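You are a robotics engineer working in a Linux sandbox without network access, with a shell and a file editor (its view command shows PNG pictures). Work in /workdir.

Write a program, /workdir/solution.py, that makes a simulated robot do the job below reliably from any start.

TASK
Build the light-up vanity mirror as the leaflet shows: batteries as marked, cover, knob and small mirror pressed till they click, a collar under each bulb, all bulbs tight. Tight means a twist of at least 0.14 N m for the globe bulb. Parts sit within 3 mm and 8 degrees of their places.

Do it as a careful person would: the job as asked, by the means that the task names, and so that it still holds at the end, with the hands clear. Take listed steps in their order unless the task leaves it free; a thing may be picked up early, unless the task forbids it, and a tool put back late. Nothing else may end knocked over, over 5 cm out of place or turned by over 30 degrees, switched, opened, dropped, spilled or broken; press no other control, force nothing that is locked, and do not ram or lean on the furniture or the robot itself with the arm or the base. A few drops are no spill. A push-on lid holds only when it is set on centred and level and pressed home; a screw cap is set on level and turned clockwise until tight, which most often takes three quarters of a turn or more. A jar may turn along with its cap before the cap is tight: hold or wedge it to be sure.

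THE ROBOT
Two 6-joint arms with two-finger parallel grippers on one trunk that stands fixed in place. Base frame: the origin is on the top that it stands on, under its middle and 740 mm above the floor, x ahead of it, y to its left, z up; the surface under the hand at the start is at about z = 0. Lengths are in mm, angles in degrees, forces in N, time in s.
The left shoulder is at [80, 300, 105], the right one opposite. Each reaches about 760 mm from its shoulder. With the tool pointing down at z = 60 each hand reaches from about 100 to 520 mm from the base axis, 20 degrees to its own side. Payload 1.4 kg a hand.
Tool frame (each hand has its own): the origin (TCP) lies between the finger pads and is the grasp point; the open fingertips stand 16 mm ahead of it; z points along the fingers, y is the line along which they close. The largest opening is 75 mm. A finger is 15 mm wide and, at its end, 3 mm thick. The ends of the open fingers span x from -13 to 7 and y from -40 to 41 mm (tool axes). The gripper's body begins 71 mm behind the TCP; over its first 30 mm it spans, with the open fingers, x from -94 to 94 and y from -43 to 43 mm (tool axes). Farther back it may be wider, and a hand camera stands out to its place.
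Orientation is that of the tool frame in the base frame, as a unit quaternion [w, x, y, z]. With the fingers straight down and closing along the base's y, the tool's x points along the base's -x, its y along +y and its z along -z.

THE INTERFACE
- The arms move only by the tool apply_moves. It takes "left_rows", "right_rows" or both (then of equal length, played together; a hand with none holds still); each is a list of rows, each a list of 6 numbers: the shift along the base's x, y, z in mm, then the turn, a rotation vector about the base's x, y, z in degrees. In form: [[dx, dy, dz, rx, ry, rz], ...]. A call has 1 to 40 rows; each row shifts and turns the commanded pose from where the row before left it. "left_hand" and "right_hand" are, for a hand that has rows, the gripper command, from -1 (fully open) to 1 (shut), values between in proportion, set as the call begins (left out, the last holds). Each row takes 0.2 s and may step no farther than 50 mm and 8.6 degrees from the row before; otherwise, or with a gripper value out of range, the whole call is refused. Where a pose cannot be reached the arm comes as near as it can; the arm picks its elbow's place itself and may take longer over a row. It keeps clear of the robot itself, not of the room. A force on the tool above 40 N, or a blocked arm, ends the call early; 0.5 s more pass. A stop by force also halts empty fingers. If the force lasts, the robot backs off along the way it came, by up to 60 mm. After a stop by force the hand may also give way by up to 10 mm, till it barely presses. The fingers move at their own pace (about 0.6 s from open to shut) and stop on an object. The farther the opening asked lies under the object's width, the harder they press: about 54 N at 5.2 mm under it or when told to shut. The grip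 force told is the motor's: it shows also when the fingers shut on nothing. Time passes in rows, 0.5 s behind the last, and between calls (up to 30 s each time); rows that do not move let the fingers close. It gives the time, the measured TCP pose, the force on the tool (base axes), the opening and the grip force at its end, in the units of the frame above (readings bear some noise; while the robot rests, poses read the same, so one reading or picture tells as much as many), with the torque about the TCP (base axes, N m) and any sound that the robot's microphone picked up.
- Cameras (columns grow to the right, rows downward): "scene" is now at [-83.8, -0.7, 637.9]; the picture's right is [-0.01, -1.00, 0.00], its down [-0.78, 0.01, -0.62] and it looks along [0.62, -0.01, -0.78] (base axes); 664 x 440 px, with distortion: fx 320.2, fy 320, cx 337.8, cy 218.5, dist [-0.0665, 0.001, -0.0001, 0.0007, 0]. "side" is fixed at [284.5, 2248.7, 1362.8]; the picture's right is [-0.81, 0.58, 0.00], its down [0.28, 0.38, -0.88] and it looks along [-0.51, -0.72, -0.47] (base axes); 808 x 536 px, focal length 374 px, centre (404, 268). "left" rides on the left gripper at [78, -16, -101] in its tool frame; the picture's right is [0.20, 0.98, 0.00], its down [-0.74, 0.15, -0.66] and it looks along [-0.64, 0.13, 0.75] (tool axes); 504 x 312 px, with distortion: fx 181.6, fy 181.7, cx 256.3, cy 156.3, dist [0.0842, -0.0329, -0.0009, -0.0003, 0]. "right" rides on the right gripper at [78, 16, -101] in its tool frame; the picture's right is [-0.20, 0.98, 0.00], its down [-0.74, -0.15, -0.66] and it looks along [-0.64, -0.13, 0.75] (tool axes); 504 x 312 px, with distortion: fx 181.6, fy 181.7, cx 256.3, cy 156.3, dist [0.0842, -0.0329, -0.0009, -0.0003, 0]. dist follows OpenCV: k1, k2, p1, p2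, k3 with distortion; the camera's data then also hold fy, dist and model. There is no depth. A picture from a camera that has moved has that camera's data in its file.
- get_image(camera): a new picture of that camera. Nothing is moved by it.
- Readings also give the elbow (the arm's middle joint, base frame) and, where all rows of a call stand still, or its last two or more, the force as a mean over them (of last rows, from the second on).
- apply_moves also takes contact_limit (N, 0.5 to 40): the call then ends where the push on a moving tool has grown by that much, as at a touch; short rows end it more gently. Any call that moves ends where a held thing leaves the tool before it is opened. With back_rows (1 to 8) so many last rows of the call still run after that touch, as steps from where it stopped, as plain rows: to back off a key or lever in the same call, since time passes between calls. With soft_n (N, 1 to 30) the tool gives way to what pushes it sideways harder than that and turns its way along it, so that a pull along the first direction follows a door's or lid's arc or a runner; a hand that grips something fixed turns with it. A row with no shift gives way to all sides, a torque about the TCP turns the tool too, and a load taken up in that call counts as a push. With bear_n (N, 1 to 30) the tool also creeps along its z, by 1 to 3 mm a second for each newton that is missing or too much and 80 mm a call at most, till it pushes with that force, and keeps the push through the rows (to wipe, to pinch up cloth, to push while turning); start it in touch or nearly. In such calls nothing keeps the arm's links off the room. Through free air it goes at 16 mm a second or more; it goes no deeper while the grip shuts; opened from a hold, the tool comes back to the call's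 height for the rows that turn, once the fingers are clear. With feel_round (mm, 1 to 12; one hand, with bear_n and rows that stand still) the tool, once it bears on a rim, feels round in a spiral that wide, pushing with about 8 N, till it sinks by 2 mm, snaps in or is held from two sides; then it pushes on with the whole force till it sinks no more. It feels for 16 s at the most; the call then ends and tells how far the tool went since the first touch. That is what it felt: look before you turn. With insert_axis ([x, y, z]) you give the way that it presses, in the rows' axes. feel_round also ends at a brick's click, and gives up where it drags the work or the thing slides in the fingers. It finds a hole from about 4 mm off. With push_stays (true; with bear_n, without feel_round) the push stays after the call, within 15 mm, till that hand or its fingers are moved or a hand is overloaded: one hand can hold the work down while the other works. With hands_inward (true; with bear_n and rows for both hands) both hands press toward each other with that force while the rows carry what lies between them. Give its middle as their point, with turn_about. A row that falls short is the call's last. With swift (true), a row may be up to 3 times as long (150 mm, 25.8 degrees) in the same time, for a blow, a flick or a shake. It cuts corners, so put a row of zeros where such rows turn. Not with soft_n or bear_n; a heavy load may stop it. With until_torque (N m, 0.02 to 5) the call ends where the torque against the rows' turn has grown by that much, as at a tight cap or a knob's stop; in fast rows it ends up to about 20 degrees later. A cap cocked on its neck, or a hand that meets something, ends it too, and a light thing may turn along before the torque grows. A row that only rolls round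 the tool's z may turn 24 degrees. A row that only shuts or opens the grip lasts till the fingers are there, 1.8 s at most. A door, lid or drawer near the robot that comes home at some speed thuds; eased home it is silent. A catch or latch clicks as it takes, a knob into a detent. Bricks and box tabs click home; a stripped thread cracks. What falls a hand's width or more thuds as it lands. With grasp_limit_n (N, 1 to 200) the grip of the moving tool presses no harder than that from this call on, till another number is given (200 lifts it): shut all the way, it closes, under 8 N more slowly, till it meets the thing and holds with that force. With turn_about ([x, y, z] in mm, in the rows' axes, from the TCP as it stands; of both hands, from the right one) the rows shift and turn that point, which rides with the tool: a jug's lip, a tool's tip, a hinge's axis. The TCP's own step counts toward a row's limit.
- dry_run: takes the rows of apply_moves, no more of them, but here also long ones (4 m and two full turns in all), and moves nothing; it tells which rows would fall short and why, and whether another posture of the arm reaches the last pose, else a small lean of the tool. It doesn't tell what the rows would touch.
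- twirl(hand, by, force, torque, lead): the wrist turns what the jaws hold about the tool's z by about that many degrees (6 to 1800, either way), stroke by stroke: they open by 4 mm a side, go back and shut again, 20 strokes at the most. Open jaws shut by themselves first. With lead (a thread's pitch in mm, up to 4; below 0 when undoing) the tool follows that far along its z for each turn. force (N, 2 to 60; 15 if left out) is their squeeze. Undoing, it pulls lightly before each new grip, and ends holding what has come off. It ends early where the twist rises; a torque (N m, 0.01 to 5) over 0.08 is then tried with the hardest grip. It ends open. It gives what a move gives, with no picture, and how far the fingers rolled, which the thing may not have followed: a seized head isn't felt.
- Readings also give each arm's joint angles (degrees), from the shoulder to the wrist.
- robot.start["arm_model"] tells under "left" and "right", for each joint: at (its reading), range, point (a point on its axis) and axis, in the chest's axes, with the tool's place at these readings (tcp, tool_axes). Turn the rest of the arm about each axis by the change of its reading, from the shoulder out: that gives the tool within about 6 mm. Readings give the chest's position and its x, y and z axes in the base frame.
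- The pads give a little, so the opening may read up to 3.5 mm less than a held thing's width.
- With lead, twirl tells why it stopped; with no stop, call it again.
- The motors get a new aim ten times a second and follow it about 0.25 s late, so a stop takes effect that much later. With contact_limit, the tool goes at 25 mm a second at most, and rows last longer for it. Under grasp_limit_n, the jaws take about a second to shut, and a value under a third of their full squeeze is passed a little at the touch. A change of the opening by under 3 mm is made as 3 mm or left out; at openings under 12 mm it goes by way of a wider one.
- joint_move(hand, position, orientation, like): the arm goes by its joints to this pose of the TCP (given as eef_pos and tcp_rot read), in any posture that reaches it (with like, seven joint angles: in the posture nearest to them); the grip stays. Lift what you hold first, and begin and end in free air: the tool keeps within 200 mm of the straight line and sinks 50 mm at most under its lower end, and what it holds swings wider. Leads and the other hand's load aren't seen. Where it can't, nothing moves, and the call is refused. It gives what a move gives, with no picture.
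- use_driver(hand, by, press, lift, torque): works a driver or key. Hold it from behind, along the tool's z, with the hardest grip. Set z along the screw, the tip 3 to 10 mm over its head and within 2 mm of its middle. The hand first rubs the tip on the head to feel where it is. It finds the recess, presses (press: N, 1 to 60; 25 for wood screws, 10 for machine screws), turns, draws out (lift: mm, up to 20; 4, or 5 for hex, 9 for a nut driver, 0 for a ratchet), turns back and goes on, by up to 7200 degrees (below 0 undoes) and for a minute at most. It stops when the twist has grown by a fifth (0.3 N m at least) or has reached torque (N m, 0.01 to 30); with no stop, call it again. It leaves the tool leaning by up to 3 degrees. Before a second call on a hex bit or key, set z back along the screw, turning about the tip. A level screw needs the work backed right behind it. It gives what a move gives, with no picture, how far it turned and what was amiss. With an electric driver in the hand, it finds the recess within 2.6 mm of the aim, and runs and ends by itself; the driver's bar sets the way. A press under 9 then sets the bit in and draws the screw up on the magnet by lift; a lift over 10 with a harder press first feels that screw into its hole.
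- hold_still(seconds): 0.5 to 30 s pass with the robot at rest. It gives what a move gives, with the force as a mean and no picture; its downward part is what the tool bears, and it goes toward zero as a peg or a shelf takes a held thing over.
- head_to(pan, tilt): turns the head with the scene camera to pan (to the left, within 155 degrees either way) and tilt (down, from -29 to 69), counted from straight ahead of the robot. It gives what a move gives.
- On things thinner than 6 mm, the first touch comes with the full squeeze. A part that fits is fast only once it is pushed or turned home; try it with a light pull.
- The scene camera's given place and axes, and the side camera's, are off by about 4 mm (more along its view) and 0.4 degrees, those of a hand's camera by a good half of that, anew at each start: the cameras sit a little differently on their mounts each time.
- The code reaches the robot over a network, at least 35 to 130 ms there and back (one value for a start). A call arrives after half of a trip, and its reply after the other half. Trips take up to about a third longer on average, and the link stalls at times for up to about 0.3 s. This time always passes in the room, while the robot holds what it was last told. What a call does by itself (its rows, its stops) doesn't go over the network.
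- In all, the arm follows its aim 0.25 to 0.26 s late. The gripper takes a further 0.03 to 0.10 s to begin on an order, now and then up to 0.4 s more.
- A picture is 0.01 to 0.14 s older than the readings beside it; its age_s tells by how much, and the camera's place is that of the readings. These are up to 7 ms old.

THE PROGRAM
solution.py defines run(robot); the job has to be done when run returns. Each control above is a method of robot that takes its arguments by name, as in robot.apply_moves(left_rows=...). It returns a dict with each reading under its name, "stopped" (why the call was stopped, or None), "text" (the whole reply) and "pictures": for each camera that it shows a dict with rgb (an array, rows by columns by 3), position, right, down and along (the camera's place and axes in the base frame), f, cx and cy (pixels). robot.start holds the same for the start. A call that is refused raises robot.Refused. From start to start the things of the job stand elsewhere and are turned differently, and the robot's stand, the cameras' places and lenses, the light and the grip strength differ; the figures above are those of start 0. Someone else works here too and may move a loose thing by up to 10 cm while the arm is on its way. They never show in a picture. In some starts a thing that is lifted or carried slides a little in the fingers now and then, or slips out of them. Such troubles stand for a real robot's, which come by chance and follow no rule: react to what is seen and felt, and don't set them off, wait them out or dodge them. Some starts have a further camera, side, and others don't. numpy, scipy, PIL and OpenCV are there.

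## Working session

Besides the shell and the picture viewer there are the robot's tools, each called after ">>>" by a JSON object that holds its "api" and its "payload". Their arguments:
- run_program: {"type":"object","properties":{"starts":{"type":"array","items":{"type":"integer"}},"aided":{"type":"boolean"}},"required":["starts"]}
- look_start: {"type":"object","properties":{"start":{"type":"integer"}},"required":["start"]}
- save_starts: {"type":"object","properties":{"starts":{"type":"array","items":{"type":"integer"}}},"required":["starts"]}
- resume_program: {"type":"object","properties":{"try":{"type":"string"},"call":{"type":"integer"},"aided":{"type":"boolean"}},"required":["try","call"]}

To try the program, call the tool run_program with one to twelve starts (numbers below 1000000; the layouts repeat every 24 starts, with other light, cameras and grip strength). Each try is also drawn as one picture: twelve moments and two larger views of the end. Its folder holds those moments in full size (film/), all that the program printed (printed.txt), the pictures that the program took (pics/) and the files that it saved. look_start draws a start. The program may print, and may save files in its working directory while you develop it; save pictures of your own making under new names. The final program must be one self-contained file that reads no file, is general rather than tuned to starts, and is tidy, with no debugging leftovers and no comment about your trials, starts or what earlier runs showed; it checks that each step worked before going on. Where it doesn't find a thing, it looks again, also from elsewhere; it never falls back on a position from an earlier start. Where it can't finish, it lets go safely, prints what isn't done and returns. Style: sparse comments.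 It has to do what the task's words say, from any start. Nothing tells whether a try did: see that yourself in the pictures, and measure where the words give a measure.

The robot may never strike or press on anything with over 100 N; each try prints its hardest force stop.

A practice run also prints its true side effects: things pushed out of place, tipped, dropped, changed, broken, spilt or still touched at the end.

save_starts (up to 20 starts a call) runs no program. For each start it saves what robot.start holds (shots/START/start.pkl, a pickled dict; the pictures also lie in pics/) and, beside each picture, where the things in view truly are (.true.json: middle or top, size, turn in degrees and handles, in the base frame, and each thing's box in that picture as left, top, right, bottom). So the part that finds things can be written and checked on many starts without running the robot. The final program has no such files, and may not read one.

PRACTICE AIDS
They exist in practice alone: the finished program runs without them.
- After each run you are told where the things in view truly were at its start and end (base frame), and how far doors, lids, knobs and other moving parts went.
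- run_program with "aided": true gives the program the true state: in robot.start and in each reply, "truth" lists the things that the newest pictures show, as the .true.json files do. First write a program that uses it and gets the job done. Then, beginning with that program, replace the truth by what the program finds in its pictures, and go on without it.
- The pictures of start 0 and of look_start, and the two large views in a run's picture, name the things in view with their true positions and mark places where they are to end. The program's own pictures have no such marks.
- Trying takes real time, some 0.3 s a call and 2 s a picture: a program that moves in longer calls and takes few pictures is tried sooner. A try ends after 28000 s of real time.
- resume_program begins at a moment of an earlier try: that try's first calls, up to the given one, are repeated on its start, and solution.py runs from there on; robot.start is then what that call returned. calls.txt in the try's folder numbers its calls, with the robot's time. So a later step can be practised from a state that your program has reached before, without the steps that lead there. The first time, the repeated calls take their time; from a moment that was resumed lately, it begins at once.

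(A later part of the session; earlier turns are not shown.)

```bash
cd /workdir; mkdir -p dev; cat > dev/kin0.py <<'E'
import numpy as np
from scipy.spatial.transform import Rotation as Rot
def rv(v): return Rot.from_rotvec(np.radians(v)).as_matrix()
def quat2R(q): return Rot.from_quat([q[1],q[2],q[3],q[0]]).as_matrix()
DOWN=np.diag([-1.,1.,-1.])
class Chain:
    def __init__(s,m,chest):
        k=[0,1,3,4,5,6]
        s.at=np.array(m['at'])[k]; s.rng=np.array(m['range'])[k]
        s.pt=np.array(m['point'])[k]+chest; s.ax=np.array(m['axis'])[k]; s.ax/=np.linalg.norm(s.ax,axis=1)[:,None]
        s.p0=np.array(m['tcp'])+chest; s.R0=np.array(m['tool_axes']).T
    def fk(s,q):
        R=np.eye(3);t=np.zeros(3);A=[];P=[]
        for i in range(6):
            A.append(R@s.ax[i]);P.append(R@s.pt[i]+t)
            Ri=rv(s.ax[i]*(q[i]-s.at[i])); t=t+R@(s.pt[i]-Ri@s.pt[i]); R=R@Ri
        return R@s.p0+t,R@s.R0,np.array(A),np.array(P)
    def ik(s,p,R,q=None):
        q=s.at.copy() if q is None else q.copy()
        for it in range(60):
            p1,R1,A,P=s.fk(q)
            e=np.r_[p-p1,200*Rot.from_matrix(R@R1.T).as_rotvec()]
            if np.linalg.norm(e)<.05: break
            J=np.vstack([np.cross(A,p1-P).T,200*A.T])
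            d=np.degrees(np.linalg.solve(J.T@J+25*np.eye(6),J.T@e)); d*=min(1,20/abs(d).max())
            q=np.clip(q+d,s.rng[:,0],s.rng[:,1])
        return q,np.linalg.norm(e)
E
python3 -c "
import sys;sys.path.insert(0,'dev')
from kin0 import *
import pickle
np.set_printoptions(precision=2,suppress=True,linewidth=200)
d=pickle.load(open('shots/0/start.pkl','rb'))
for h in ('left','right'):
  c=Chain(d['arm_model'][h],np.array([0,0,105.]))
  p,R,A,P=c.fk(np.array([0,0,90,0,90,0.])); print(p,R,A,P,sep='\n')
c=Chain(d['arm_model']['left'],np.array([0,0,105.]))
for tilt in (-40,-30,-20,-10,0,10,20,30,45,60,75):
  out=[]
  for z in (20,60,100,150,200,250,300):
    ok=[r for r in range(40,780,20) if c.ik(np.array([60+r,300,z]),rv([0,-tilt,0])@DOWN)[1]<1]
    out.append(f'z{z}:{ok[0] if ok else 0}-{ok[-1] if ok else 0}')
  print(tilt,*out)
"
```

```text
[565.26 299.98 384.99]
[[ 0. -0.  1.]
 [ 0.  1.  0.]
 [-1.  0.  0.]]
[[ 0.  0. -1.]
 [-0.  1.  0.]
 [-0.  1.  0.]
 [-0.  1.  0.]
 [-0. -0.  1.]
 [-1. -0. -0.]]
[[ 60.   300.    64.1 ]
 [ 80.   299.98 105.  ]
 [ 79.99 299.98 369.02]
 [325.01 299.92 429.03]
 [398.96 299.96 468.46]
 [434.32 299.98 428.96]]
[ 565.27 -300.09  385.06]
[[ 0.  0.  1.]
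 [ 0.  1. -0.]
 [-1.  0.  0.]]
[[ 0.  0.  1.]
 [ 0.  1.  0.]
 [ 0.  1.  0.]
 [ 0.  1.  0.]
 [ 0. -0. -1.]
 [ 1. -0.  0.]]
[[  60.   -300.     64.1 ]
 [  80.   -299.96  105.  ]
 [  80.01 -299.98  369.  ]
 [ 325.01 -299.99  429.04]
 [ 399.02 -300.    468.56]
 [ 434.26 -300.07  429.04]]
-40 z20:40-220 z60:40-180 z100:0-0 z150:0-0 z200:0-0 z250:0-0 z300:0-0
-30 z20:40-280 z60:40-240 z100:60-140 z150:0-0 z200:0-0 z250:0-0 z300:0-0
-20 z20:40-340 z60:40-300 z100:40-240 z150:0-0 z200:0-0 z250:0-0 z300:0-0
-10 z20:40-400 z60:40-380 z100:40-320 z150:0-0 z200:0-0 z250:0-0 z300:0-0
0 z20:40-460 z60:40-440 z100:40-400 z150:100-340 z200:0-0 z250:0-0 z300:0-0
10 z20:40-500 z60:40-480 z100:40-460 z150:80-420 z200:160-340 z250:0-0 z300:0-0
20 z20:40-540 z60:40-540 z100:40-520 z150:60-480 z200:120-440 z250:200-340 z300:0-0
30 z20:60-580 z60:40-580 z100:40-560 z150:60-540 z200:80-500 z250:140-440 z300:240-340
45 z20:140-660 z60:100-640 z100:80-620 z150:40-600 z200:60-580 z250:80-540 z300:120-480
60 z20:260-700 z60:180-700 z100:160-700 z150:120-680 z200:40-640 z250:40-620 z300:60-580
75 z20:340-740 z60:320-740 z100:220-740 z150:200-720 z200:160-700 z250:60-680 z300:40-660
```

```bash
cd /workdir; python3 -c "
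import sys;sys.path.insert(0,'dev')
from kin0 import *
import pickle
np.set_printoptions(precision=2,suppress=True,linewidth=200)
d=pickle.load(open('shots/0/start.pkl','rb'))
for s in range(0,24,6):
  d=pickle.load(open(f'shots/{s}/start.pkl','rb'))
  for h in ('left','right'):
    P=d['pictures'][h]; R=quat2R(d[h+'_tcp_rot']); 
    print(h,R.T@(P['position']-d[h+'_eef_pos']),(R.T@np.array([P['right'],P['down'],P['along']]).T).T.round(3).tolist(),P['f'],P['cx'],P['cy'],P['dist'].tolist())
c=Chain(d['arm_model']['left'],np.array([0,0,105.]))
cp=np.array([78,-16,-101.]);al=np.array([-0.64, 0.13, 0.75]);al/=np.linalg.norm(al)
rng=np.random.default_rng(0)
best={}
for i in range(60000):
    q=np.array([0,rng.uniform(-60,90),rng.uniform(10,170),rng.uniform(40,88),rng.uniform(30,150),rng.uniform(-118,118)])
    p,R,_,_=c.fk(q)
    cam=p+R@cp; a=R@al
    k=(int(round(np.hypot(cam[0]-60,cam[1]-300)/100)),int(round(cam[2]/100)))
    t=np.degrees(np.arccos(-a[2]))
    if k not in best or t<best[k][0]: best[k]=(t,q)
for k in sorted(best):
    if 2<=k[1]<=6 and 1<=k[0]<=5: print(k,round(best[k][0]),best[k][1].round())
"
```

```text
left [  77.91  -16.11 -100.06] [[0.204, 0.979, 0.001], [-0.739, 0.155, -0.656], [-0.642, 0.134, 0.755]] 181.6 256.3 156.3 [0.0842, -0.0329, -0.0009, -0.0003, 0.0]
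right [  76.91   15.71 -100.76] [[-0.202, 0.979, 0.001], [-0.739, -0.152, -0.656], [-0.642, -0.133, 0.755]] 181.6 256.3 156.3 [0.0842, -0.0329, -0.0009, -0.0003, 0.0]
left [ 78.36 -16.09 -99.53] [[0.204, 0.979, -0.0], [-0.738, 0.153, -0.657], [-0.643, 0.134, 0.754]] 181.6 256.3 156.3 [0.0842, -0.0329, -0.0009, -0.0003, 0.0]
right [  79.32   17.71 -100.32] [[-0.203, 0.979, -0.001], [-0.737, -0.153, -0.658], [-0.644, -0.133, 0.753]] 181.6 256.3 156.3 [0.0842, -0.0329, -0.0009, -0.0003, 0.0]
left [  77.76  -15.93 -100.21] [[0.202, 0.979, 0.001], [-0.74, 0.153, -0.655], [-0.642, 0.132, 0.755]] 181.6 256.3 156.3 [0.0842, -0.0329, -0.0009, -0.0003, 0.0]
right [  76.9    16.47 -100.67] [[-0.205, 0.979, -0.001], [-0.739, -0.155, -0.656], [-0.642, -0.133, 0.755]] 181.6 256.3 156.3 [0.0842, -0.0329, -0.0009, -0.0003, 0.0]
left [ 78.07 -15.7  -99.89] [[0.203, 0.979, 0.001], [-0.739, 0.154, -0.656], [-0.642, 0.133, 0.755]] 181.6 256.3 156.3 [0.0842, -0.0329, -0.0009, -0.0003, 0.0]
right [  77.17   17.3  -100.79] [[-0.203, 0.979, 0.0], [-0.739, -0.153, -0.656], [-0.642, -0.133, 0.755]] 181.6 256.3 156.3 [0.0842, -0.0329, -0.0009, -0.0003, 0.0]
(1, 2) 1 [  0. -18. 163.  74. 106. -29.]
(1, 3) 6 [  0. -54. 150.  88.  44.  71.]
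(1, 4) 14 [  0. -54. 123.  83.  41. 115.]
(1, 5) 25 [  0. -38. 102.  87.  42.  86.]
(1, 6) 41 [  0. -38.  75.  80.  55. 114.]
(2, 2) 1 [   0.  -27.  142.   61.  131. -110.]
(2, 3) 2 [  0. -48. 140.  68.  51. 109.]
(2, 4) 0 [  0. -56. 124.  87.  56. 116.]
(2, 5) 9 [  0. -15.  87.  88.  51.  98.]
(2, 6) 32 [  0. -25.  77.  75.  41. 115.]
(3, 2) 1 [  0. -14. 135.  51.  49.  90.]
(3, 3) 2 [ 0. 12. 88. 83. 48. 76.]
(3, 4) 1 [  0. -17. 112.  65.  54. 109.]
(3, 5) 2 [  0. -15.  87.  87.  54. 115.]
(3, 6) 23 [  0.  -8.  64.  85.  46. 106.]
(4, 2) 2 [  0.  17. 108.  53.  47.  82.]
(4, 3) 1 [  0.  -2. 104.  59.  54. 108.]
(4, 4) 5 [   0.   27.   65.   77.  129. -111.]
(4, 5) 6 [  0.   2.  70.  78.  59. 116.]
(4, 6) 38 [  0.   8.  48.  64.  69. 116.]
(5, 2) 2 [   0.   48.   69.   51.  131. -116.]
(5, 3) 1 [   0.   42.   54.   83.  130. -101.]
(5, 4) 5 [  0.  33.  58.  65.  51. 108.]
(5, 5) 24 [  0.  46.  20.  80.  32. 110.]
(5, 6) 62 [  0.  19.  35.  46. 124. 118.]<string>:21: RuntimeWarning: invalid value encountered in arccos
```

```bash
cd /workdir; cat > dev/base0.py <<'E'
import pickle, time
CAM={'left':(np.array([78,-16,-100.]),np.array([[0.203,0.979,0],[-0.739,0.154,-0.656],[-0.642,0.133,0.755]]).T),
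     'right':(np.array([78,16,-100.]),np.array([[-0.203,0.979,0],[-0.739,-0.154,-0.656],[-0.642,-0.133,0.755]]).T)}
LOG=[]
def logv(R): return np.degrees(Rot.from_matrix(R).as_rotvec())
class Arm:
    def __init__(s,robot,h):
        s.r=robot;s.h=h;s.c=Chain(robot.start['arm_model'][h],np.array([0,0,105.]))
        s.take(robot.start); s.cp,s.cR=s.p.copy(),s.R.copy(); s.cq=s.q.copy()
    def take(s,r,tag=''):
        s.last=r;s.p=np.array(r[s.h+'_eef_pos']);s.R=quat2R(r[s.h+'_tcp_rot']);s.q=np.array(r[s.h+'_joint angles'])[[0,1,3,4,5,6]]
        return r
    def path(s,poses,**kw):
        rows=[]
        for p,R in poses:
            rows.append([*(p-s.cp),*logv(R@s.cR.T)]); s.cp,s.cR=p,R
        for i in range(0,len(rows),40):
            r=s.take(s.r.apply_moves(**{s.h+'_rows':[list(map(float,x)) for x in rows[i:i+40]]},**kw))
        print(s.h,'cmd',s.cp.round(1),'err',(s.p-s.cp).round(1),logv(s.R@s.cR.T).round(1),'F',r[s.h+'_ft_force'],r[s.h+'_wrist_torque'],r['stopped'],r['clock'],list(r.get('pictures',{})))
        return r
    def goq(s,q):
        n=2
        while True:
            P=[s.c.fk(s.cq+(q-s.cq)*k/n)[:2] for k in range(n+1)]
            if all(np.linalg.norm(a[0]-b[0])<35 and np.linalg.norm(logv(a[1]@b[1].T))<8 for a,b in zip(P,P[1:])): break
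            n+=1
        s.cq=q
        return s.path(P[1:]+[P[-1]]*2)
    def go(s,p,R):
        q,e=s.c.ik(np.array(p,float),R,s.cq)
        if e>1: print('unreach',e)
        return s.goq(q)
    def line(s,p,R=None,step=20,hold=2,**kw):
        p=np.array(p,float);R=s.cR if R is None else R
        w=logv(R@s.cR.T); n=int(max(np.linalg.norm(p-s.cp)/step,np.linalg.norm(w)/7))+1
        P=[(s.cp+(p-s.cp)*k/n,rv(w*k/n)@s.cR) for k in range(1,n+1)]
        s.cq=s.c.ik(p,R,s.cq)[0]
        return s.path(P+[P[-1]]*hold,**kw)
    def viewq(s,cam,target,sign=None):
        from scipy.optimize import least_squares
        cp,cR=CAM[s.h]; cam=np.array(cam,float); d=np.array(target)-cam; d/=np.linalg.norm(d)
        def f(q):
            p,R,_,_=s.c.fk(q); return np.r_[p+R@cp-cam,300*(R@cR[:,2]-d),.05*(q-s.cq)]
        best=None
        for q0 in (s.cq,[0,0,100,70,50,100],[0,0,100,70,130,-100]):
            o=least_squares(f,np.clip(q0,s.c.rng[:,0]+4,s.c.rng[:,1]-4),bounds=(s.c.rng[:,0]+3,s.c.rng[:,1]-3))
            if best is None or o.cost<best.cost: best=o
        return best.x
    def snap(s,tag='',cam=None):
        t=time.time()
        r=s.r.get_image(camera=cam or s.h); s.take(r)
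        LOG.append(dict(tag=tag,h=s.h,cam=cam or s.h,cp=s.cp.copy(),cR=s.cR.copy(),r=r))
        return r
def dump(): pickle.dump(LOG,open('log.pkl','wb'))
E
cat > dev/e1.py <<'E'
def run(robot):
    L=Arm(robot,'left');R=Arm(robot,'right')
    for a in (L,R): a.goq(np.array([0,-20,100,70,90,0.]))
    print(L.last['text'])
    L.goq(L.viewq([330,90,400],[330,90,0])); r=L.snap(); print(r['text'], r.keys())
    for c,t in [([300,300,400],[320,320,0]),([300,70,250],[300,70,0]),([245,130,170],[245,130,0]),([245,30,170],[245,-0,0]),([330,100,330],[560,70,120]),([380,100,200],[560,70,120]),([380,380,180],[380,380,0]),([380,470,200],[380,470,0]),([200,200,180],[180,200,0])]:
        L.goq(L.viewq(c,t)); L.snap()
    L.goq(np.array([0,-20,100,70,90,0.]))
    R.snap(cam='left')
    for c,t in [([330,-50,400],[330,-50,0]),([330,-300,400],[330,-300,0]),([260,-50,170],[260,-30,0]),([280,-340,170],[280,-340,0]),([440,-330,200],[440,-330,0]),([420,-30,200],[400,-30,0])]:
        R.goq(R.viewq(c,t)); R.snap()
    R.snap(cam='scene')
    dump()
E
cat dev/kin0.py dev/base0.py dev/e1.py > solution.py
```

```text
(no output)
```

>>> {"api": "run_program", "payload": {"starts": [0], "aided": true}}

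```text
start 0: the program crashed; ended at 8 s after 4 calls; force stops 0; side effects: none; picture: runs/003_start0/film.png
truly, at the start (base frame, mm): bulb collar middle [201.0, 398.0, 17.0], turned 180.0 degrees; bulb collar middle [307.0, 410.0, 17.0], turned -89.0 degrees; bulb collar middle [408.0, 375.0, 17.0], turned -135.0 degrees; bulb collar middle [250.0, -248.0, 17.0], turned -90.0 degrees; bulb collar middle [345.0, -224.0, 17.0], turned -96.0 degrees; bulb collar middle [420.0, -248.0, 17.0], turned -90.0 degrees; globe bulb middle [172.0, 198.0, 16.0], turned -32.0 degrees; globe bulb middle [478.0, 317.0, 25.0], turned -104.0 degrees; globe bulb middle [420.0, 310.0, 44.0], turned -90.0 degrees; globe bulb middle [450.0, -377.0, 21.0], turned -100.0 degrees; globe bulb middle [502.0, -255.0, 25.0], turned -39.0 degrees; globe bulb middle [420.0, -170.0, 44.0], turned -90.0 degrees; battery middle [232.0, -385.0, 12.0], turned -77.0 degrees; battery middle [281.0, -323.0, 15.0], turned -90.0 degrees; battery middle [322.0, -402.0, 7.0], turned 29.0 degrees; battery cover middle [393.0, 493.0, 18.0], turned 3.0 degrees
truly, at the end (base frame, mm): bulb collar middle [201.0, 398.0, 17.0], turned 180.0 degrees; bulb collar middle [307.0, 410.0, 17.0], turned -89.0 degrees; bulb collar middle [408.0, 375.0, 17.0], turned -135.0 degrees; bulb collar middle [250.0, -248.0, 17.0], turned -90.0 degrees; bulb collar middle [345.0, -224.0, 17.0], turned -96.0 degrees; bulb collar middle [420.0, -248.0, 17.0], turned -90.0 degrees; globe bulb middle [172.0, 198.0, 16.0], turned -32.0 degrees; globe bulb middle [478.0, 317.0, 25.0], turned -104.0 degrees; globe bulb middle [420.0, 310.0, 44.0], turned -90.0 degrees; globe bulb middle [450.0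, -377.0, 21.0], turned -100.0 degrees; globe bulb middle [502.0, -255.0, 25.0], turned -39.0 degrees; globe bulb middle [420.0, -170.0, 44.0], turned -90.0 degrees; battery middle [232.0, -385.0, 12.0], turned -77.0 degrees; battery middle [281.0, -323.0, 15.0], turned -90.0 degrees; battery middle [322.0, -402.0, 7.0], turned 29.0 degrees; battery cover middle [393.0, 493.0, 18.0], turned 3.0 degrees
left cmd [302.6 300.  224.7] err [-0.8  1.1 -0.9] [-0.1  0.3 -0.1] F [1.0, -1.5, 1.7] [0.0, 0.03, 0.04] None 2.0 []
right cmd [ 302.6 -300.1  224.7] err [-0.6  2.9  2.5] [ 0.2 -0.   0.1] F [0.0, -0.6, 1.3] [0.02, 0.01, -0.02] None 4.0 []
clock: 2.0
left_eef_pos: [301.8, 301.1, 223.8]
left_tcp_rot: [0.256, 0.001, 0.967, -0.001]
left_ft_force: [1.0, -1.5, 1.7]
left_mean force: [0.78, -0.91, 2.46]
left_wrist_torque: [0.0, 0.03, 0.04]
left_opening: 75.0
left_grasp_force: 0.0
left_joint angles: [-0.4, -20.0, 0.0, 100.1, 70.1, 89.7, -0.4]
left_elbow: [-10.2, 300.0, 353.0]
right_eef_pos: [396.1, -295.0, 128.3]
right_tcp_rot: [-0.014, 0.002, 1.0, 0.004]
right_ft_force: [-0.2, 0.7, -0.1]
right_mean force: [0.07, 0.14, 0.1]
right_wrist_torque: [0.0, -0.02, -0.02]
right_opening: 75.0
right_grasp_force: 0.1
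right_joint angles: [0.5, 26.0, 0.0, 72.0, 83.6, 89.5, 0.7]
right_elbow: [196.0, -298.8, 342.0]
left joints allow a turn about the tool's z of: [130.0, -130.0]
chest position: [-0.1, 0.1, 105.0]
chest axes: [[1.0, 0.0, 0.0], [0.0, 1.0, 0.0], [0.0, 0.0, 1.0]]
head pan, tilt: [-0.5, 51.6]
left cmd [329.7  84.6 272.2] err [-0.8  2.1 -1.2] [ 0.3 -0.7 -0.1] F [-2.0, -0.2, -2.4] [0.02, -0.04, 0.0] None 7.9 []
Traceback (most recent call last):
  File "solution.py", line 86, in run
    L.goq(L.viewq([330,90,400],[330,90,0])); r=L.snap(); print(r['text'], r.keys())
                                               ~~~~~~^^
  File "solution.py", line 78, in snap
    r=s.r.get_image(camera=cam or s.h); s.take(r)
                                        ~~~~~~^^^
  File "solution.py", line 38, in take
    s.last=r;s.p=np.array(r[s.h+'_eef_pos']);s.R=quat2R(r[s.h+'_tcp_rot']);s.q=np.array(r[s.h+'_joint angles'])[[0,1,3,4,5,6]]
                          ~^^^^^^^^^^^^^^^^
KeyError: 'left_eef_pos'
```

```bash
cd /workdir; python3 - <<'E'
s=open('dev/base0.py').read()
s=s.replace("r=s.r.get_image(camera=cam or s.h); s.take(r)","r=s.r.get_image(camera=cam or s.h)")
s=s.replace("cR=s.cR.copy(),r=r)","cR=s.cR.copy(),p=s.p.copy(),R=s.R.copy(),q=s.q.copy(),r=r)")
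open('dev/base0.py','w').write(s)
E
cat dev/kin0.py dev/base0.py dev/e1.py > solution.py
```

```text
(no output)
```

>>> {"api": "run_program", "payload": {"starts": [0], "aided": true}}

```text
start 0: the program ran to its end; ended at 54 s after 37 calls; force stops 0; side effects: none; picture: runs/004_start0/film.png
truly, at the start (base frame, mm): bulb collar middle [201.0, 398.0, 17.0], turned 180.0 degrees; bulb collar middle [307.0, 410.0, 17.0], turned -89.0 degrees; bulb collar middle [408.0, 375.0, 17.0], turned -135.0 degrees; bulb collar middle [250.0, -248.0, 17.0], turned -90.0 degrees; bulb collar middle [345.0, -224.0, 17.0], turned -96.0 degrees; bulb collar middle [420.0, -248.0, 17.0], turned -90.0 degrees; globe bulb middle [172.0, 198.0, 16.0], turned -32.0 degrees; globe bulb middle [478.0, 317.0, 25.0], turned -104.0 degrees; globe bulb middle [420.0, 310.0, 44.0], turned -90.0 degrees; globe bulb middle [450.0, -377.0, 21.0], turned -100.0 degrees; globe bulb middle [502.0, -255.0, 25.0], turned -39.0 degrees; globe bulb middle [420.0, -170.0, 44.0], turned -90.0 degrees; battery middle [232.0, -385.0, 12.0], turned -77.0 degrees; battery middle [281.0, -323.0, 15.0], turned -90.0 degrees; battery middle [322.0, -402.0, 7.0], turned 29.0 degrees; battery cover middle [393.0, 493.0, 18.0], turned 3.0 degrees
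truly, at the end (base frame, mm): bulb collar middle [201.0, 397.0, 17.0], turned 180.0 degrees; bulb collar middle [307.0, 409.0, 17.0], turned -89.0 degrees; bulb collar middle [430.0, 457.0, 17.0], turned -167.0 degrees; bulb collar middle [250.0, -249.0, 17.0], turned -90.0 degrees; bulb collar middle [353.0, -237.0, 17.0], turned -94.0 degrees; bulb collar middle [414.0, -257.0, 17.0], turned -86.0 degrees; globe bulb middle [172.0, 200.0, 17.0], turned -27.0 degrees; globe bulb middle [478.0, 316.0, 25.0], turned -103.0 degrees; globe bulb middle [372.0, 432.0, 25.0], turned -166.0 degrees; globe bulb middle [502.0, -255.0, 25.0], turned -34.0 degrees; globe bulb middle [576.0, -131.0, 27.0], turned 126.0 degrees; battery cover middle [392.0, 523.0, 16.0], turned 18.0 degrees; dimmer knob middle [384.0, -324.0, 16.0], turned -90.0 degrees; magnifying mirror middle [524.0, -366.0, 15.0], turned -158.0 degrees; mirror frame middle [346.0, 28.0, 29.0], turned -85.0 degrees; craft board middle [450.0, 69.0, 15.0], turned -90.0 degrees
14, 0.1]
right_wrist_torque: [0.0, -0.02, -0.02]
right_opening: 75.0
right_grasp_force: 0.1
right_joint angles: [0.5, 26.0, 0.0, 72.0, 83.6, 89.5, 0.7]
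right_elbow: [196.0, -298.8, 342.0]
left joints allow a turn about the tool's z of: [130.0, -130.0]
chest position: [-0.1, 0.1, 105.0]
chest axes: [[1.0, 0.0, 0.0], [0.0, 1.0, 0.0], [0.0, 0.0, 1.0]]
head pan, tilt: [-0.5, 51.6]
left cmd [329.7  84.6 272.2] err [-1.3  1.8 -1.9] [ 0.4 -0.5  0.2] F [-2.1, -0.2, -2.5] [0.02, -0.03, 0.0] None 7.9 []
taken dict_keys(['stopped', 'text', 'taken', 'truth', 'pictures'])
left cmd [310.3 302.5 272.6] err [2.3 0.4 1. ] [ 0.7 -0.4  0.1] F [1.9, -0.2, 1.4] [-0.02, -0.04, 0.03] None 10.6 []
left cmd [298.5  64.8 122.3] err [1.8 3.1 5.9] [ 0.2 -0.4  0.4] F [-1.5, 1.4, 0.7] [0.02, 0.06, 0.02] None 13.7 []
left cmd [242.9 125.   42.3] err [14.4 -9.9 21.3] [-3.  -1.5  1.4] F [5.0, -3.6, 15.3] [1.88, -0.31, -0.35] None 15.6 []
left cmd [241.7   3.6  45. ] err [-7.5 45.1 13. ] [13.3  7.4  4.9] F [3.1, 24.4, 22.2] [2.24, -0.44, -0.01] None 17.5 []
left cmd [422.7  82.4 243.8] err [ 2.3 -2.2 -8. ] [ 0.3  1.3 -0.7] F [-0.1, -0.8, -3.0] [0.01, 0.0, 0.0] None 20.4 []
left cmd [493.7  76.  146.7] err [-0.7  0.9 11.1] [-0.6 -0.3 -0.1] F [0.1, 0.5, 1.3] [0.02, 0.08, 0.01] None 22.4 []
left cmd [382.9 375.4  52.3] err [ 4.8 -8.1 19.4] [-3.6 -1.9  0.3] F [1.3, -1.8, 4.0] [-0.13, 0.01, 0.01] None 26.1 []
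left cmd [384.1 466.4  72.3] err [-2.4 -6.4  0.7] [-1.1 -0.1 -0.3] F [-2.1, -2.6, -0.4] [-0.06, -0.04, -0.03] None 27.8 []
left cmd [184.9 194.7  53.2] err [ 7.3 -0.3  2.4] [-0.3 -0.2  0.8] F [1.9, 1.6, 0.4] [0.01, 0.02, 0.02] None 31.1 []
left cmd [302.6 300.  224.7] err [ 1.  -0.6 -2.5] [-0.7  0.6  0.3] F [-0.4, 1.2, -2.1] [-0.02, -0.07, 0.01] None 35.0 []
right cmd [329.2 -44.6 272.2] err [ 1.8 -1.   0.4] [-0.4 -0.8  0. ] F [-2.5, -1.6, -2.6] [0.01, -0.09, 0.03] None 38.7 []
right cmd [ 333.8 -296.   272.3] err [ 5.5 -3.6 -2.3] [-0.7 -0.2 -0.4] F [2.8, -1.2, 0.8] [-0.04, -0.05, -0.06] None 41.6 []
right cmd [256.9 -30.7  43.7] err [ 17.9 -15.8  16.8] [-4.7 -2.5 -4. ] F [3.3, -12.4, 19.9] [-2.65, -0.88, -0.11] None 45.3 []
right cmd [ 281.5 -334.7   42.3] err [ 5.9  2.1 -0.9] [ 0.3 -0.7 -0.4] F [1.3, -0.4, 0.0] [-0.02, -0.03, -0.05] None 48.6 []
right cmd [ 442.1 -325.    72.3] err [-4.4  0.2 -0.1] [-0.2  0.5  0.2] F [-2.3, 0.7, 0.3] [-0.01, 0.09, 0.01] None 50.7 []
right cmd [406.3 -24.7  73. ] err [-2.7 -0.6 -1.5] [-0.4  0.1  0.4] F [-3.3, -1.2, -0.1] [-0.03, -0.03, 0.03] None 53.8 []
```

```bash
cd /workdir; ls runs/*; ls runs/004*/pics; cat runs/004*/calls.txt | head -8 | cut -c1-300
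```

```text
runs/003_start0:
calls.txt
film
film.png
pics
printed.txt
solution.py

runs/004_start0:
calls.txt
film
film.png
log.pkl
pics
printed.txt
solution.py
000_left.json
000_left.png
000_right.json
000_right.png
000_scene.json
000_scene.png
000_side.json
000_side.png
005_left.json
005_left.png
007_left.json
007_left.png
010_left.json
010_left.png
012_left.json
012_left.png
014_left.json
014_left.png
017_left.json
017_left.png
019_left.json
019_left.png
022_left.json
022_left.png
024_left.json
024_left.png
027_left.json
027_left.png
029_left.json
029_left.png
032_right.json
032_right.png
034_right.json
034_right.png
037_right.json
037_right.png
039_right.json
039_right.png
042_right.json
042_right.png
044_right.json
044_right.png
045_scene.json
045_scene.png
1 2.0 s apply_moves
2 4.0 s apply_moves
3 7.9 s apply_moves
4 8.0 s get_image
5 10.6 s apply_moves
6 10.7 s get_image
7 13.7 s apply_moves
8 13.8 s get_image
```

```bash
cd /workdir; cat > dev/mont.py <<'E'
import sys
from PIL import Image, ImageDraw
def mont(files,out,cols=2,scale=1.0,crop=None):
    ims=[Image.open(f).convert('RGB') if isinstance(f,str) else Image.fromarray(f) for f in files]
    if crop: ims=[i.crop(crop) for i in ims]
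    w,h=int(ims[0].width*scale),int(ims[0].height*scale)
    W=Image.new('RGB',(w*cols,h*((len(ims)+cols-1)//cols)))
    for i,(f,im) in enumerate(zip(files,ims)):
        im=im.resize((w,h),Image.BICUBIC)
        ImageDraw.Draw(im).text((3,3),f.split('/')[-1] if isinstance(f,str) else str(i),fill=(255,255,0))
        W.paste(im,((i%cols)*w,(i//cols)*h))
    W.save(out)
if __name__=='__main__':
    mont(sys.argv[4:],sys.argv[1],int(sys.argv[2]),float(sys.argv[3]))
E
P=runs/004_start0/pics; python3 dev/mont.py v/a.png 2 1.7 $P/005_left.png $P/010_left.png $P/012_left.png $P/017_left.png $P/019_left.png $P/007_left.png
```

```text
(no output)
```

View /workdir/v/a.png

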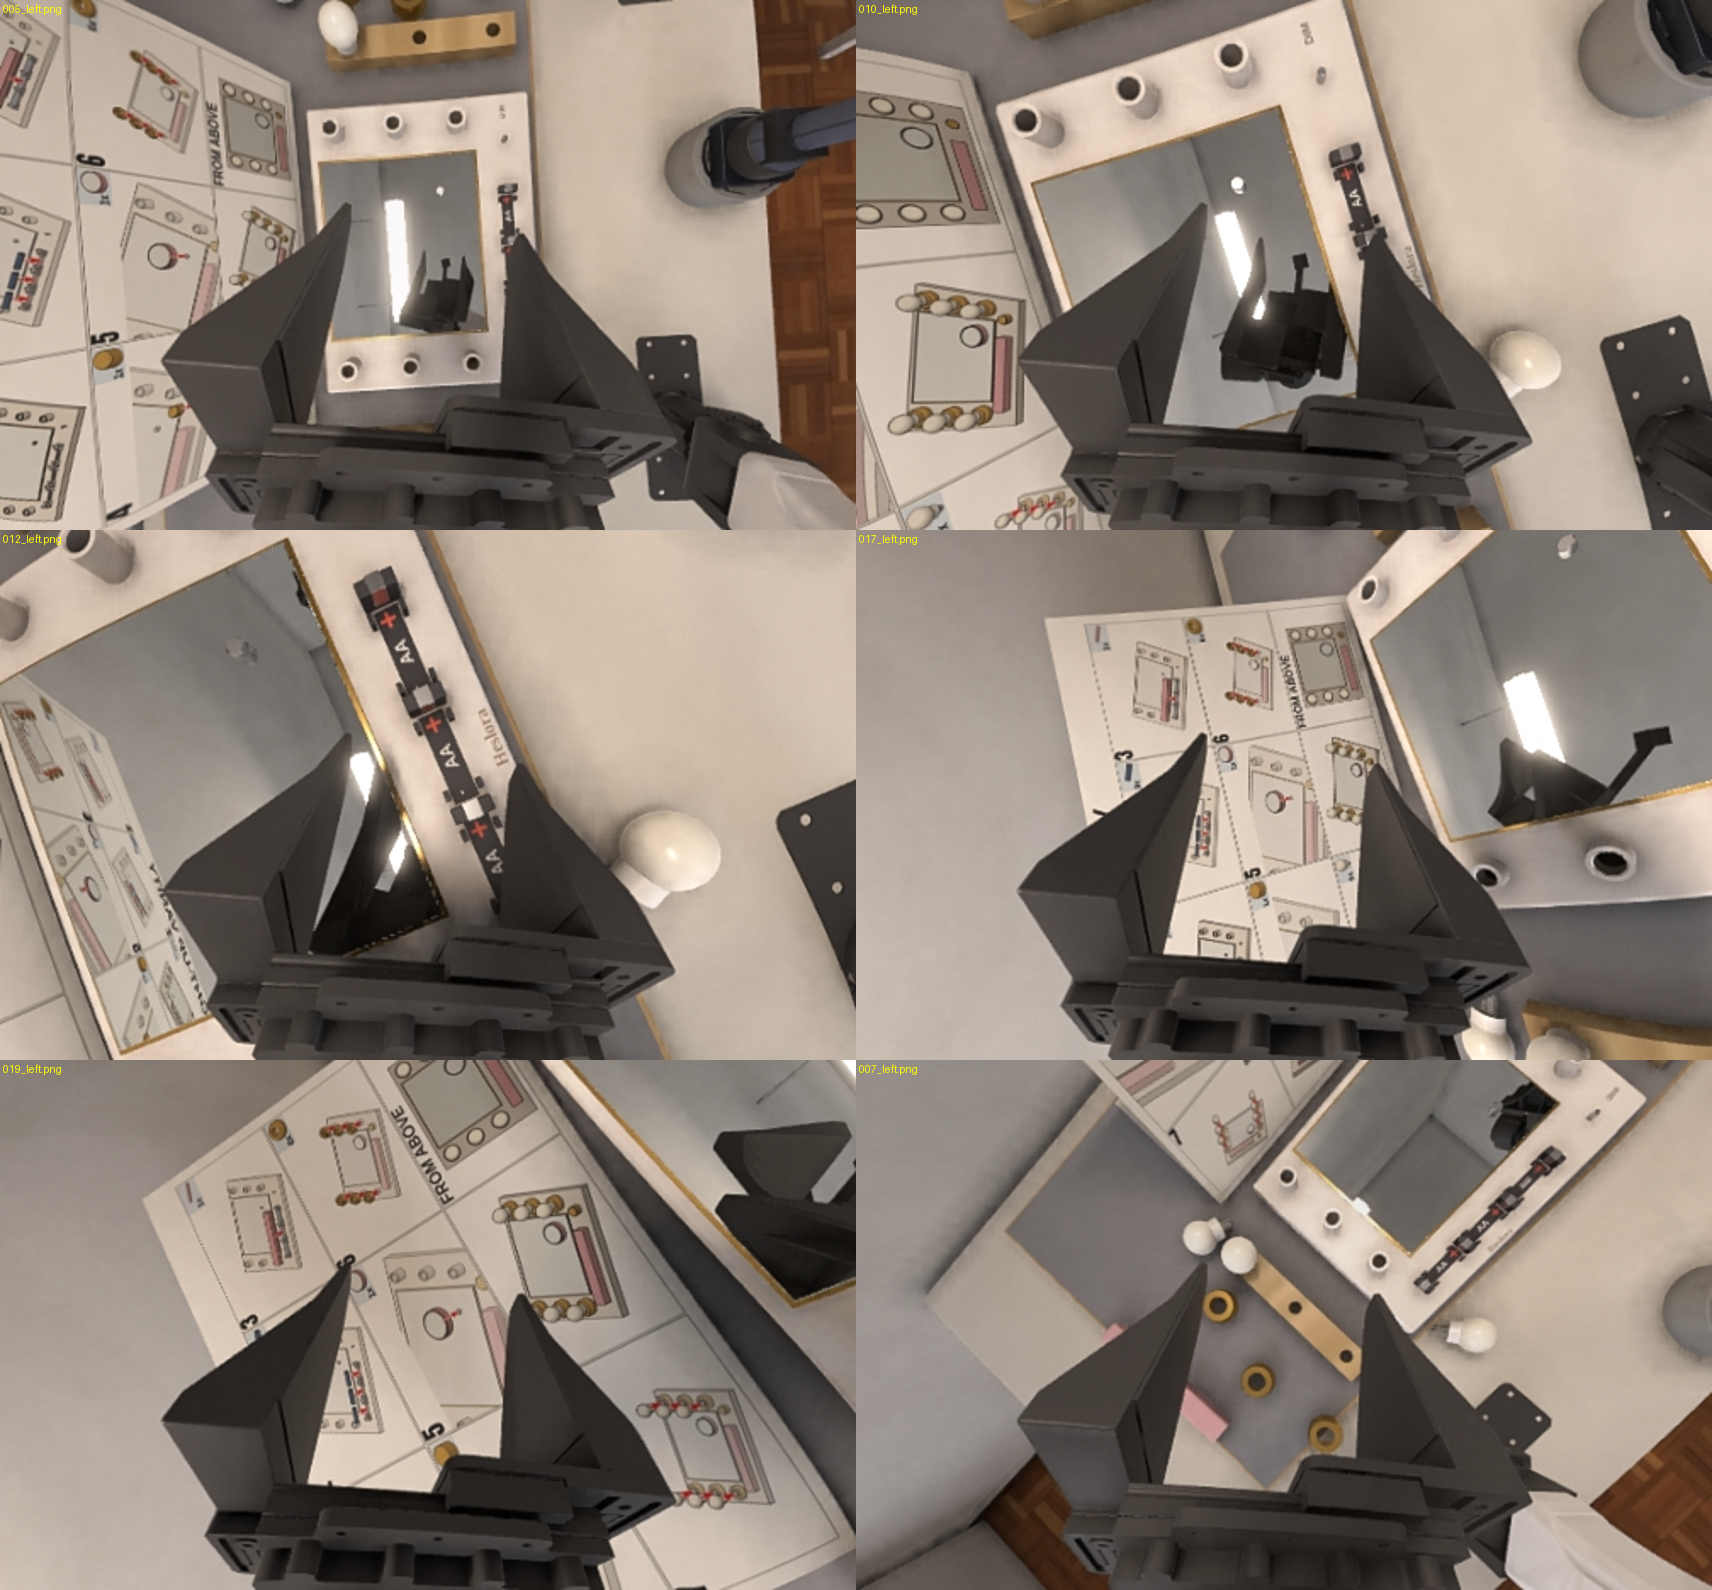

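```bash
cd /workdir; P=runs/004_start0/pics; python3 dev/mont.py v/a.png 2 1.7 $P/034_right.png $P/037_right.png $P/039_right.png $P/042_right.png  $P/024_left.png $P/027_left.png
```

```text
(no output)
```

View /workdir/v/a.png

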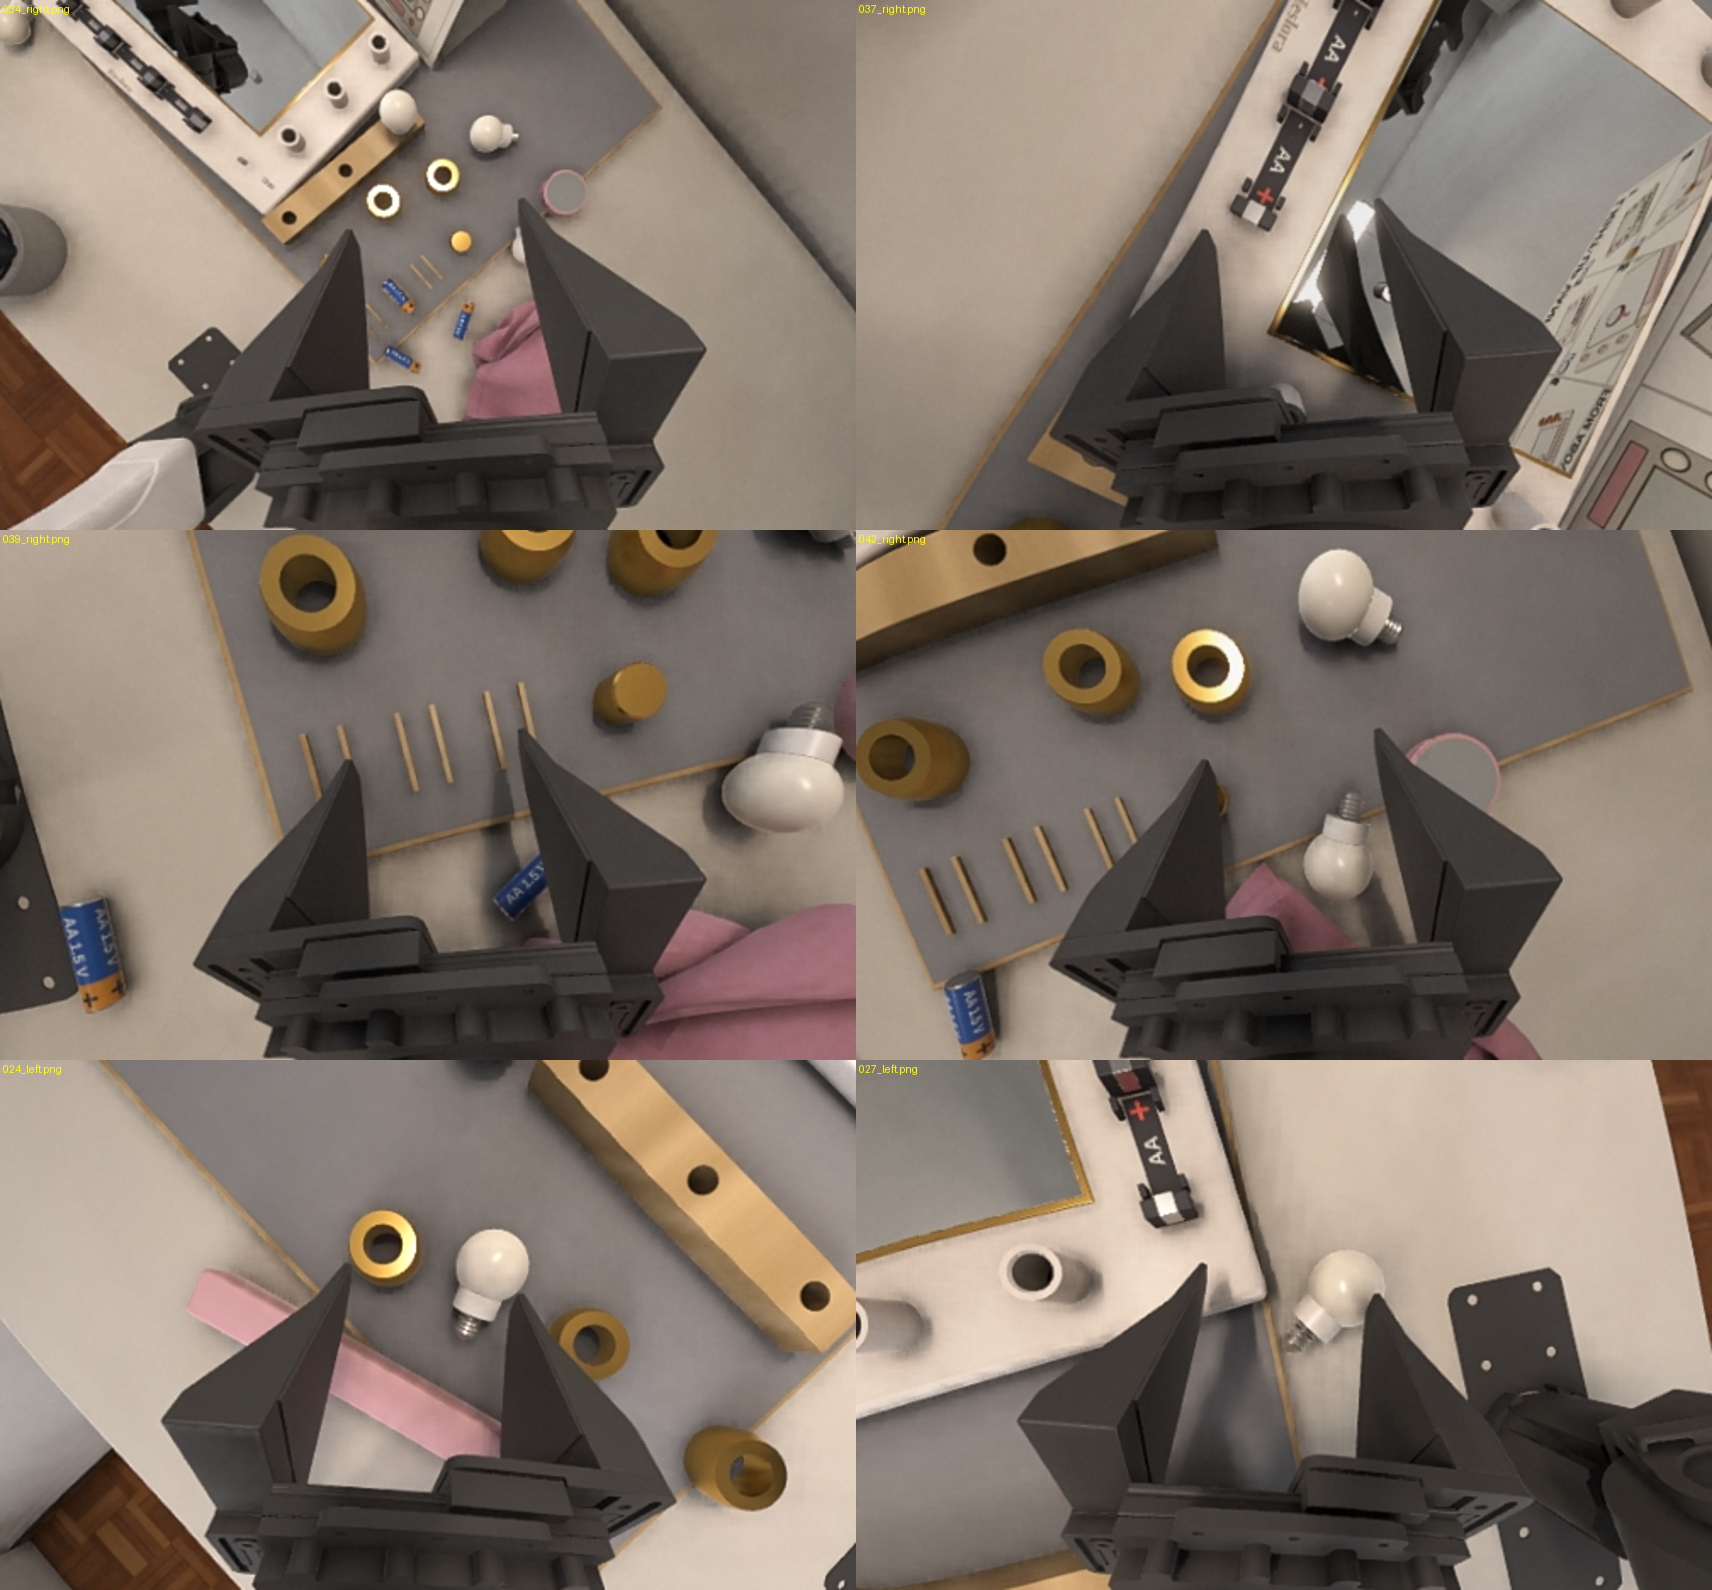

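```bash
cd /workdir; cat > dev/e2.py <<'E'
def run(robot):
    L=Arm(robot,'left');R=Arm(robot,'right')
    R.goq(np.array([0,-20,100,70,90,0.]))
    L.goq(np.array([0,-20,100,70,90,0.]))
    robot.head_to(pan=0,tilt=10)
    a=np.array([np.cos(np.radians(10)),0,-np.sin(np.radians(10))]); z=np.array([0,-1.,0]); up=np.cross(z,a)*-1
    if up[2]<0: up=-up
    for roll in (0,90,-90,45):
        Rm=np.array([up,np.cross(z,up),z]).T@rv([0,0,roll])
        p=np.array([-70,0,670.])+a*300+z*50
        q,e=L.c.ik(p,Rm,np.array([50,-10,60,0,60,0.])); print(q,e)
        L.goq(q)
        for g in (-1,1):
            L.path([(L.cp,L.cR)]*5,left_hand=g); L.snap(cam='scene')
            if roll==0: L.snap()
    for g in (-.5,0,.3,.6):
        L.path([(L.cp,L.cR)]*5,left_hand=g); print(g,L.last['left_opening']); L.snap()
    dump()
E
cat dev/kin0.py dev/base0.py dev/e2.py > solution.py
```

```text
(no output)
```

>>> {"api": "run_program", "payload": {"starts": [21]}}

```text
start 21: the program ran to its end; ended at 58 s after 34 calls; force stops 1, the hardest at 42 N; side effects: vm board is still touched; picture: runs/005_start21/film.png
truly, at the start (base frame, mm): bulb collar middle [263.0, 353.0, 17.0], turned -77.0 degrees; bulb collar middle [487.0, 350.0, 17.0], turned 6.0 degrees; bulb collar middle [383.0, 404.0, 17.0], turned -50.0 degrees; bulb collar middle [249.0, -427.0, 9.0], turned -92.0 degrees; bulb collar middle [335.0, -248.0, 17.0], turned -90.0 degrees; bulb collar middle [422.0, -218.0, 17.0], turned 62.0 degrees; globe bulb middle [172.0, 354.0, 16.0], turned 81.0 degrees; globe bulb middle [408.0, 516.0, 21.0], turned 81.0 degrees; globe bulb middle [375.0, 267.0, 25.0], turned -168.0 degrees; globe bulb middle [250.0, -170.0, 44.0], turned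 -90.0 degrees; globe bulb middle [335.0, -170.0, 44.0], turned -90.0 degrees; globe bulb middle [472.0, -342.0, 25.0], turned -103.0 degrees; battery middle [225.0, -255.0, 15.0], turned 9.0 degrees; battery middle [229.0, -403.0, 7.0], turned -156.0 degrees; battery middle [327.0, -323.0, 15.0], turned -90.0 degrees; battery cover middle [335.0, 463.0, 18.0], turned 0.0 degrees
truly, at the end (base frame, mm): bulb collar middle [263.0, 353.0, 17.0], turned -77.0 degrees; bulb collar middle [383.0, 404.0, 17.0], turned -50.0 degrees; bulb collar middle [249.0, -427.0, 9.0], turned -92.0 degrees; bulb collar middle [335.0, -248.0, 17.0], turned -90.0 degrees; bulb collar middle [422.0, -218.0, 17.0], turned 62.0 degrees; globe bulb middle [172.0, 354.0, 16.0], turned 81.0 degrees; globe bulb middle [408.0, 516.0, 21.0], turned 82.0 degrees; globe bulb middle [375.0, 267.0, 25.0], turned -169.0 degrees; globe bulb middle [250.0, -170.0, 44.0], turned -90.0 degrees; globe bulb middle [335.0, -169.0, 44.0], turned -89.0 degrees; globe bulb middle [472.0, -342.0, 25.0], turned -103.0 degrees; battery middle [225.0, -255.0, 15.0], turned 9.0 degrees; battery middle [229.0, -403.0, 7.0], turned -156.0 degrees; battery middle [327.0, -323.0, 15.0], turned -90.0 degrees; battery cover middle [335.0, 463.0, 18.0], turned 0.0 degrees; dimmer knob middle [378.0, -354.0, 16.0], turned -12.0 degrees
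300.  224.7] err [-1.9 -1.   1.7] [-0.4  0.8  0. ] F [1.4, 0.7, 2.2] [-0.01, 0.03, 0.01] None 4.0 []
[  51.64082039   -4.59484652   58.16538183   36.40656513   51.64643703
 -118.        ] 185.7917575161039
left cmd [244.2 -50.  582.7] err [ 4.2  2.7 -0.9] [0.1 0.9 0.8] F [0.9, 0.4, 0.8] [0.04, 0.08, -0.03] None 11.5 []
left cmd [244.2 -50.  582.7] err [ 4.1  2.6 -1. ] [0.2 0.9 0.8] F [-0.9, 1.0, -1.5] [0.01, 0.06, 0.03] None 13.1 []
left cmd [244.2 -50.  582.7] err [3.  2.3 1.1] [0.  0.4 0.3] F [-0.3, 0.3, -1.5] [-0.01, 0.04, 0.03] None 15.3 []
[ 41.38665917  25.85462449   2.          61.26305519  41.51935222
 100.75858345] 20.445725266360775
left cmd [220.  -45.2 597.9] err [-1.  -1.   0.9] [-0.2 -0.5  0.3] F [-0.7, 0.1, -1.7] [0.0, -0.04, -0.03] None 22.1 []
left cmd [220.  -45.2 597.9] err [ 3.5 -4.7 -4.7] [0.6 0.7 0.1] F [0.2, -1.6, 2.0] [0.05, -0.03, 0.0] None 24.1 []
left cmd [220.  -45.2 597.9] err [-1.6 -0.   2. ] [-0.2 -0.2  0.3] F [-1.3, 0.3, -1.9] [-0.01, -0.05, -0.03] None 26.2 []
[ 56.38770721  16.57896418   7.90844129  64.96352621  56.42443497
 -79.77446041] 20.592686290963513
left cmd [223.1 -46.4 600.4] err [ 3.3 -2.7 -5.4] [ 0.7  0.8 -0.5] F [2.6, 0.9, 2.1] [0.02, 0.0, -0.06] None 31.9 []
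left cmd [223.1 -46.4 600.4] err [ 3.2 -2.8 -5.6] [ 0.7  0.6 -0.4] F [1.0, -1.3, 0.7] [0.03, -0.01, -0.02] None 33.9 []
left cmd [223.1 -46.4 600.4] err [ 3.  -1.9 -5.1] [ 0.6  0.5 -0.3] F [0.8, -0.6, 1.6] [0.02, 0.05, -0.02] None 36.0 []
[ 40.18528271 118.           2.          88.          29.56540335
 118.        ] 898.0254674352358
left cmd [ 302.8 -119.6 -207.1] err [ 70.  -82.1 320.1] [-56.5 -37.8  -6.2] F [-0.8, 1.8, 1.8] [-0.02, -0.11, -0.08] None 45.6 []
left cmd [ 302.8 -119.6 -207.1] err [ 69.9 -82.7 318.7] [-56.  -36.8  -5.7] F [1.8, -0.4, 4.2] [0.37, -0.27, 0.23] None 48.0 []
left cmd [ 302.8 -119.6 -207.1] err [ 71.6 -81.7 319.9] [-56.2 -37.6  -6. ] F [-0.8, 1.9, 1.5] [0.09, -0.18, 0.06] None 50.1 []
left cmd [ 302.8 -119.6 -207.1] err [ 69.9 -83.4 315.2] [-55.1 -37.4  -6. ] F [-0.8, 1.3, 0.9] [-0.09, -0.03, -0.04] None 52.2 []
-0.5 56.3
left cmd [ 302.8 -119.6 -207.1] err [ 70.5 -83.4 314.5] [-55.  -38.   -6.3] F [-0.2, 1.1, 1.6] [0.02, -0.15, 0.02] None 54.1 []
0 37.4
left cmd [ 302.8 -119.6 -207.1] err [ 72.5 -84.1 314.8] [-55.8 -39.4  -6.5] F [0.7, 0.8, 1.2] [0.03, -0.25, -0.09] None 56.0 []
0.3 26.6
left cmd [ 302.8 -119.6 -207.1] err [ 74.7 -84.8 315.2] [-56.7 -41.1  -6.9] F [2.1, -0.3, 2.2] [-0.03, -0.34, -0.18] None 57.8 []
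0.6 14.7
```

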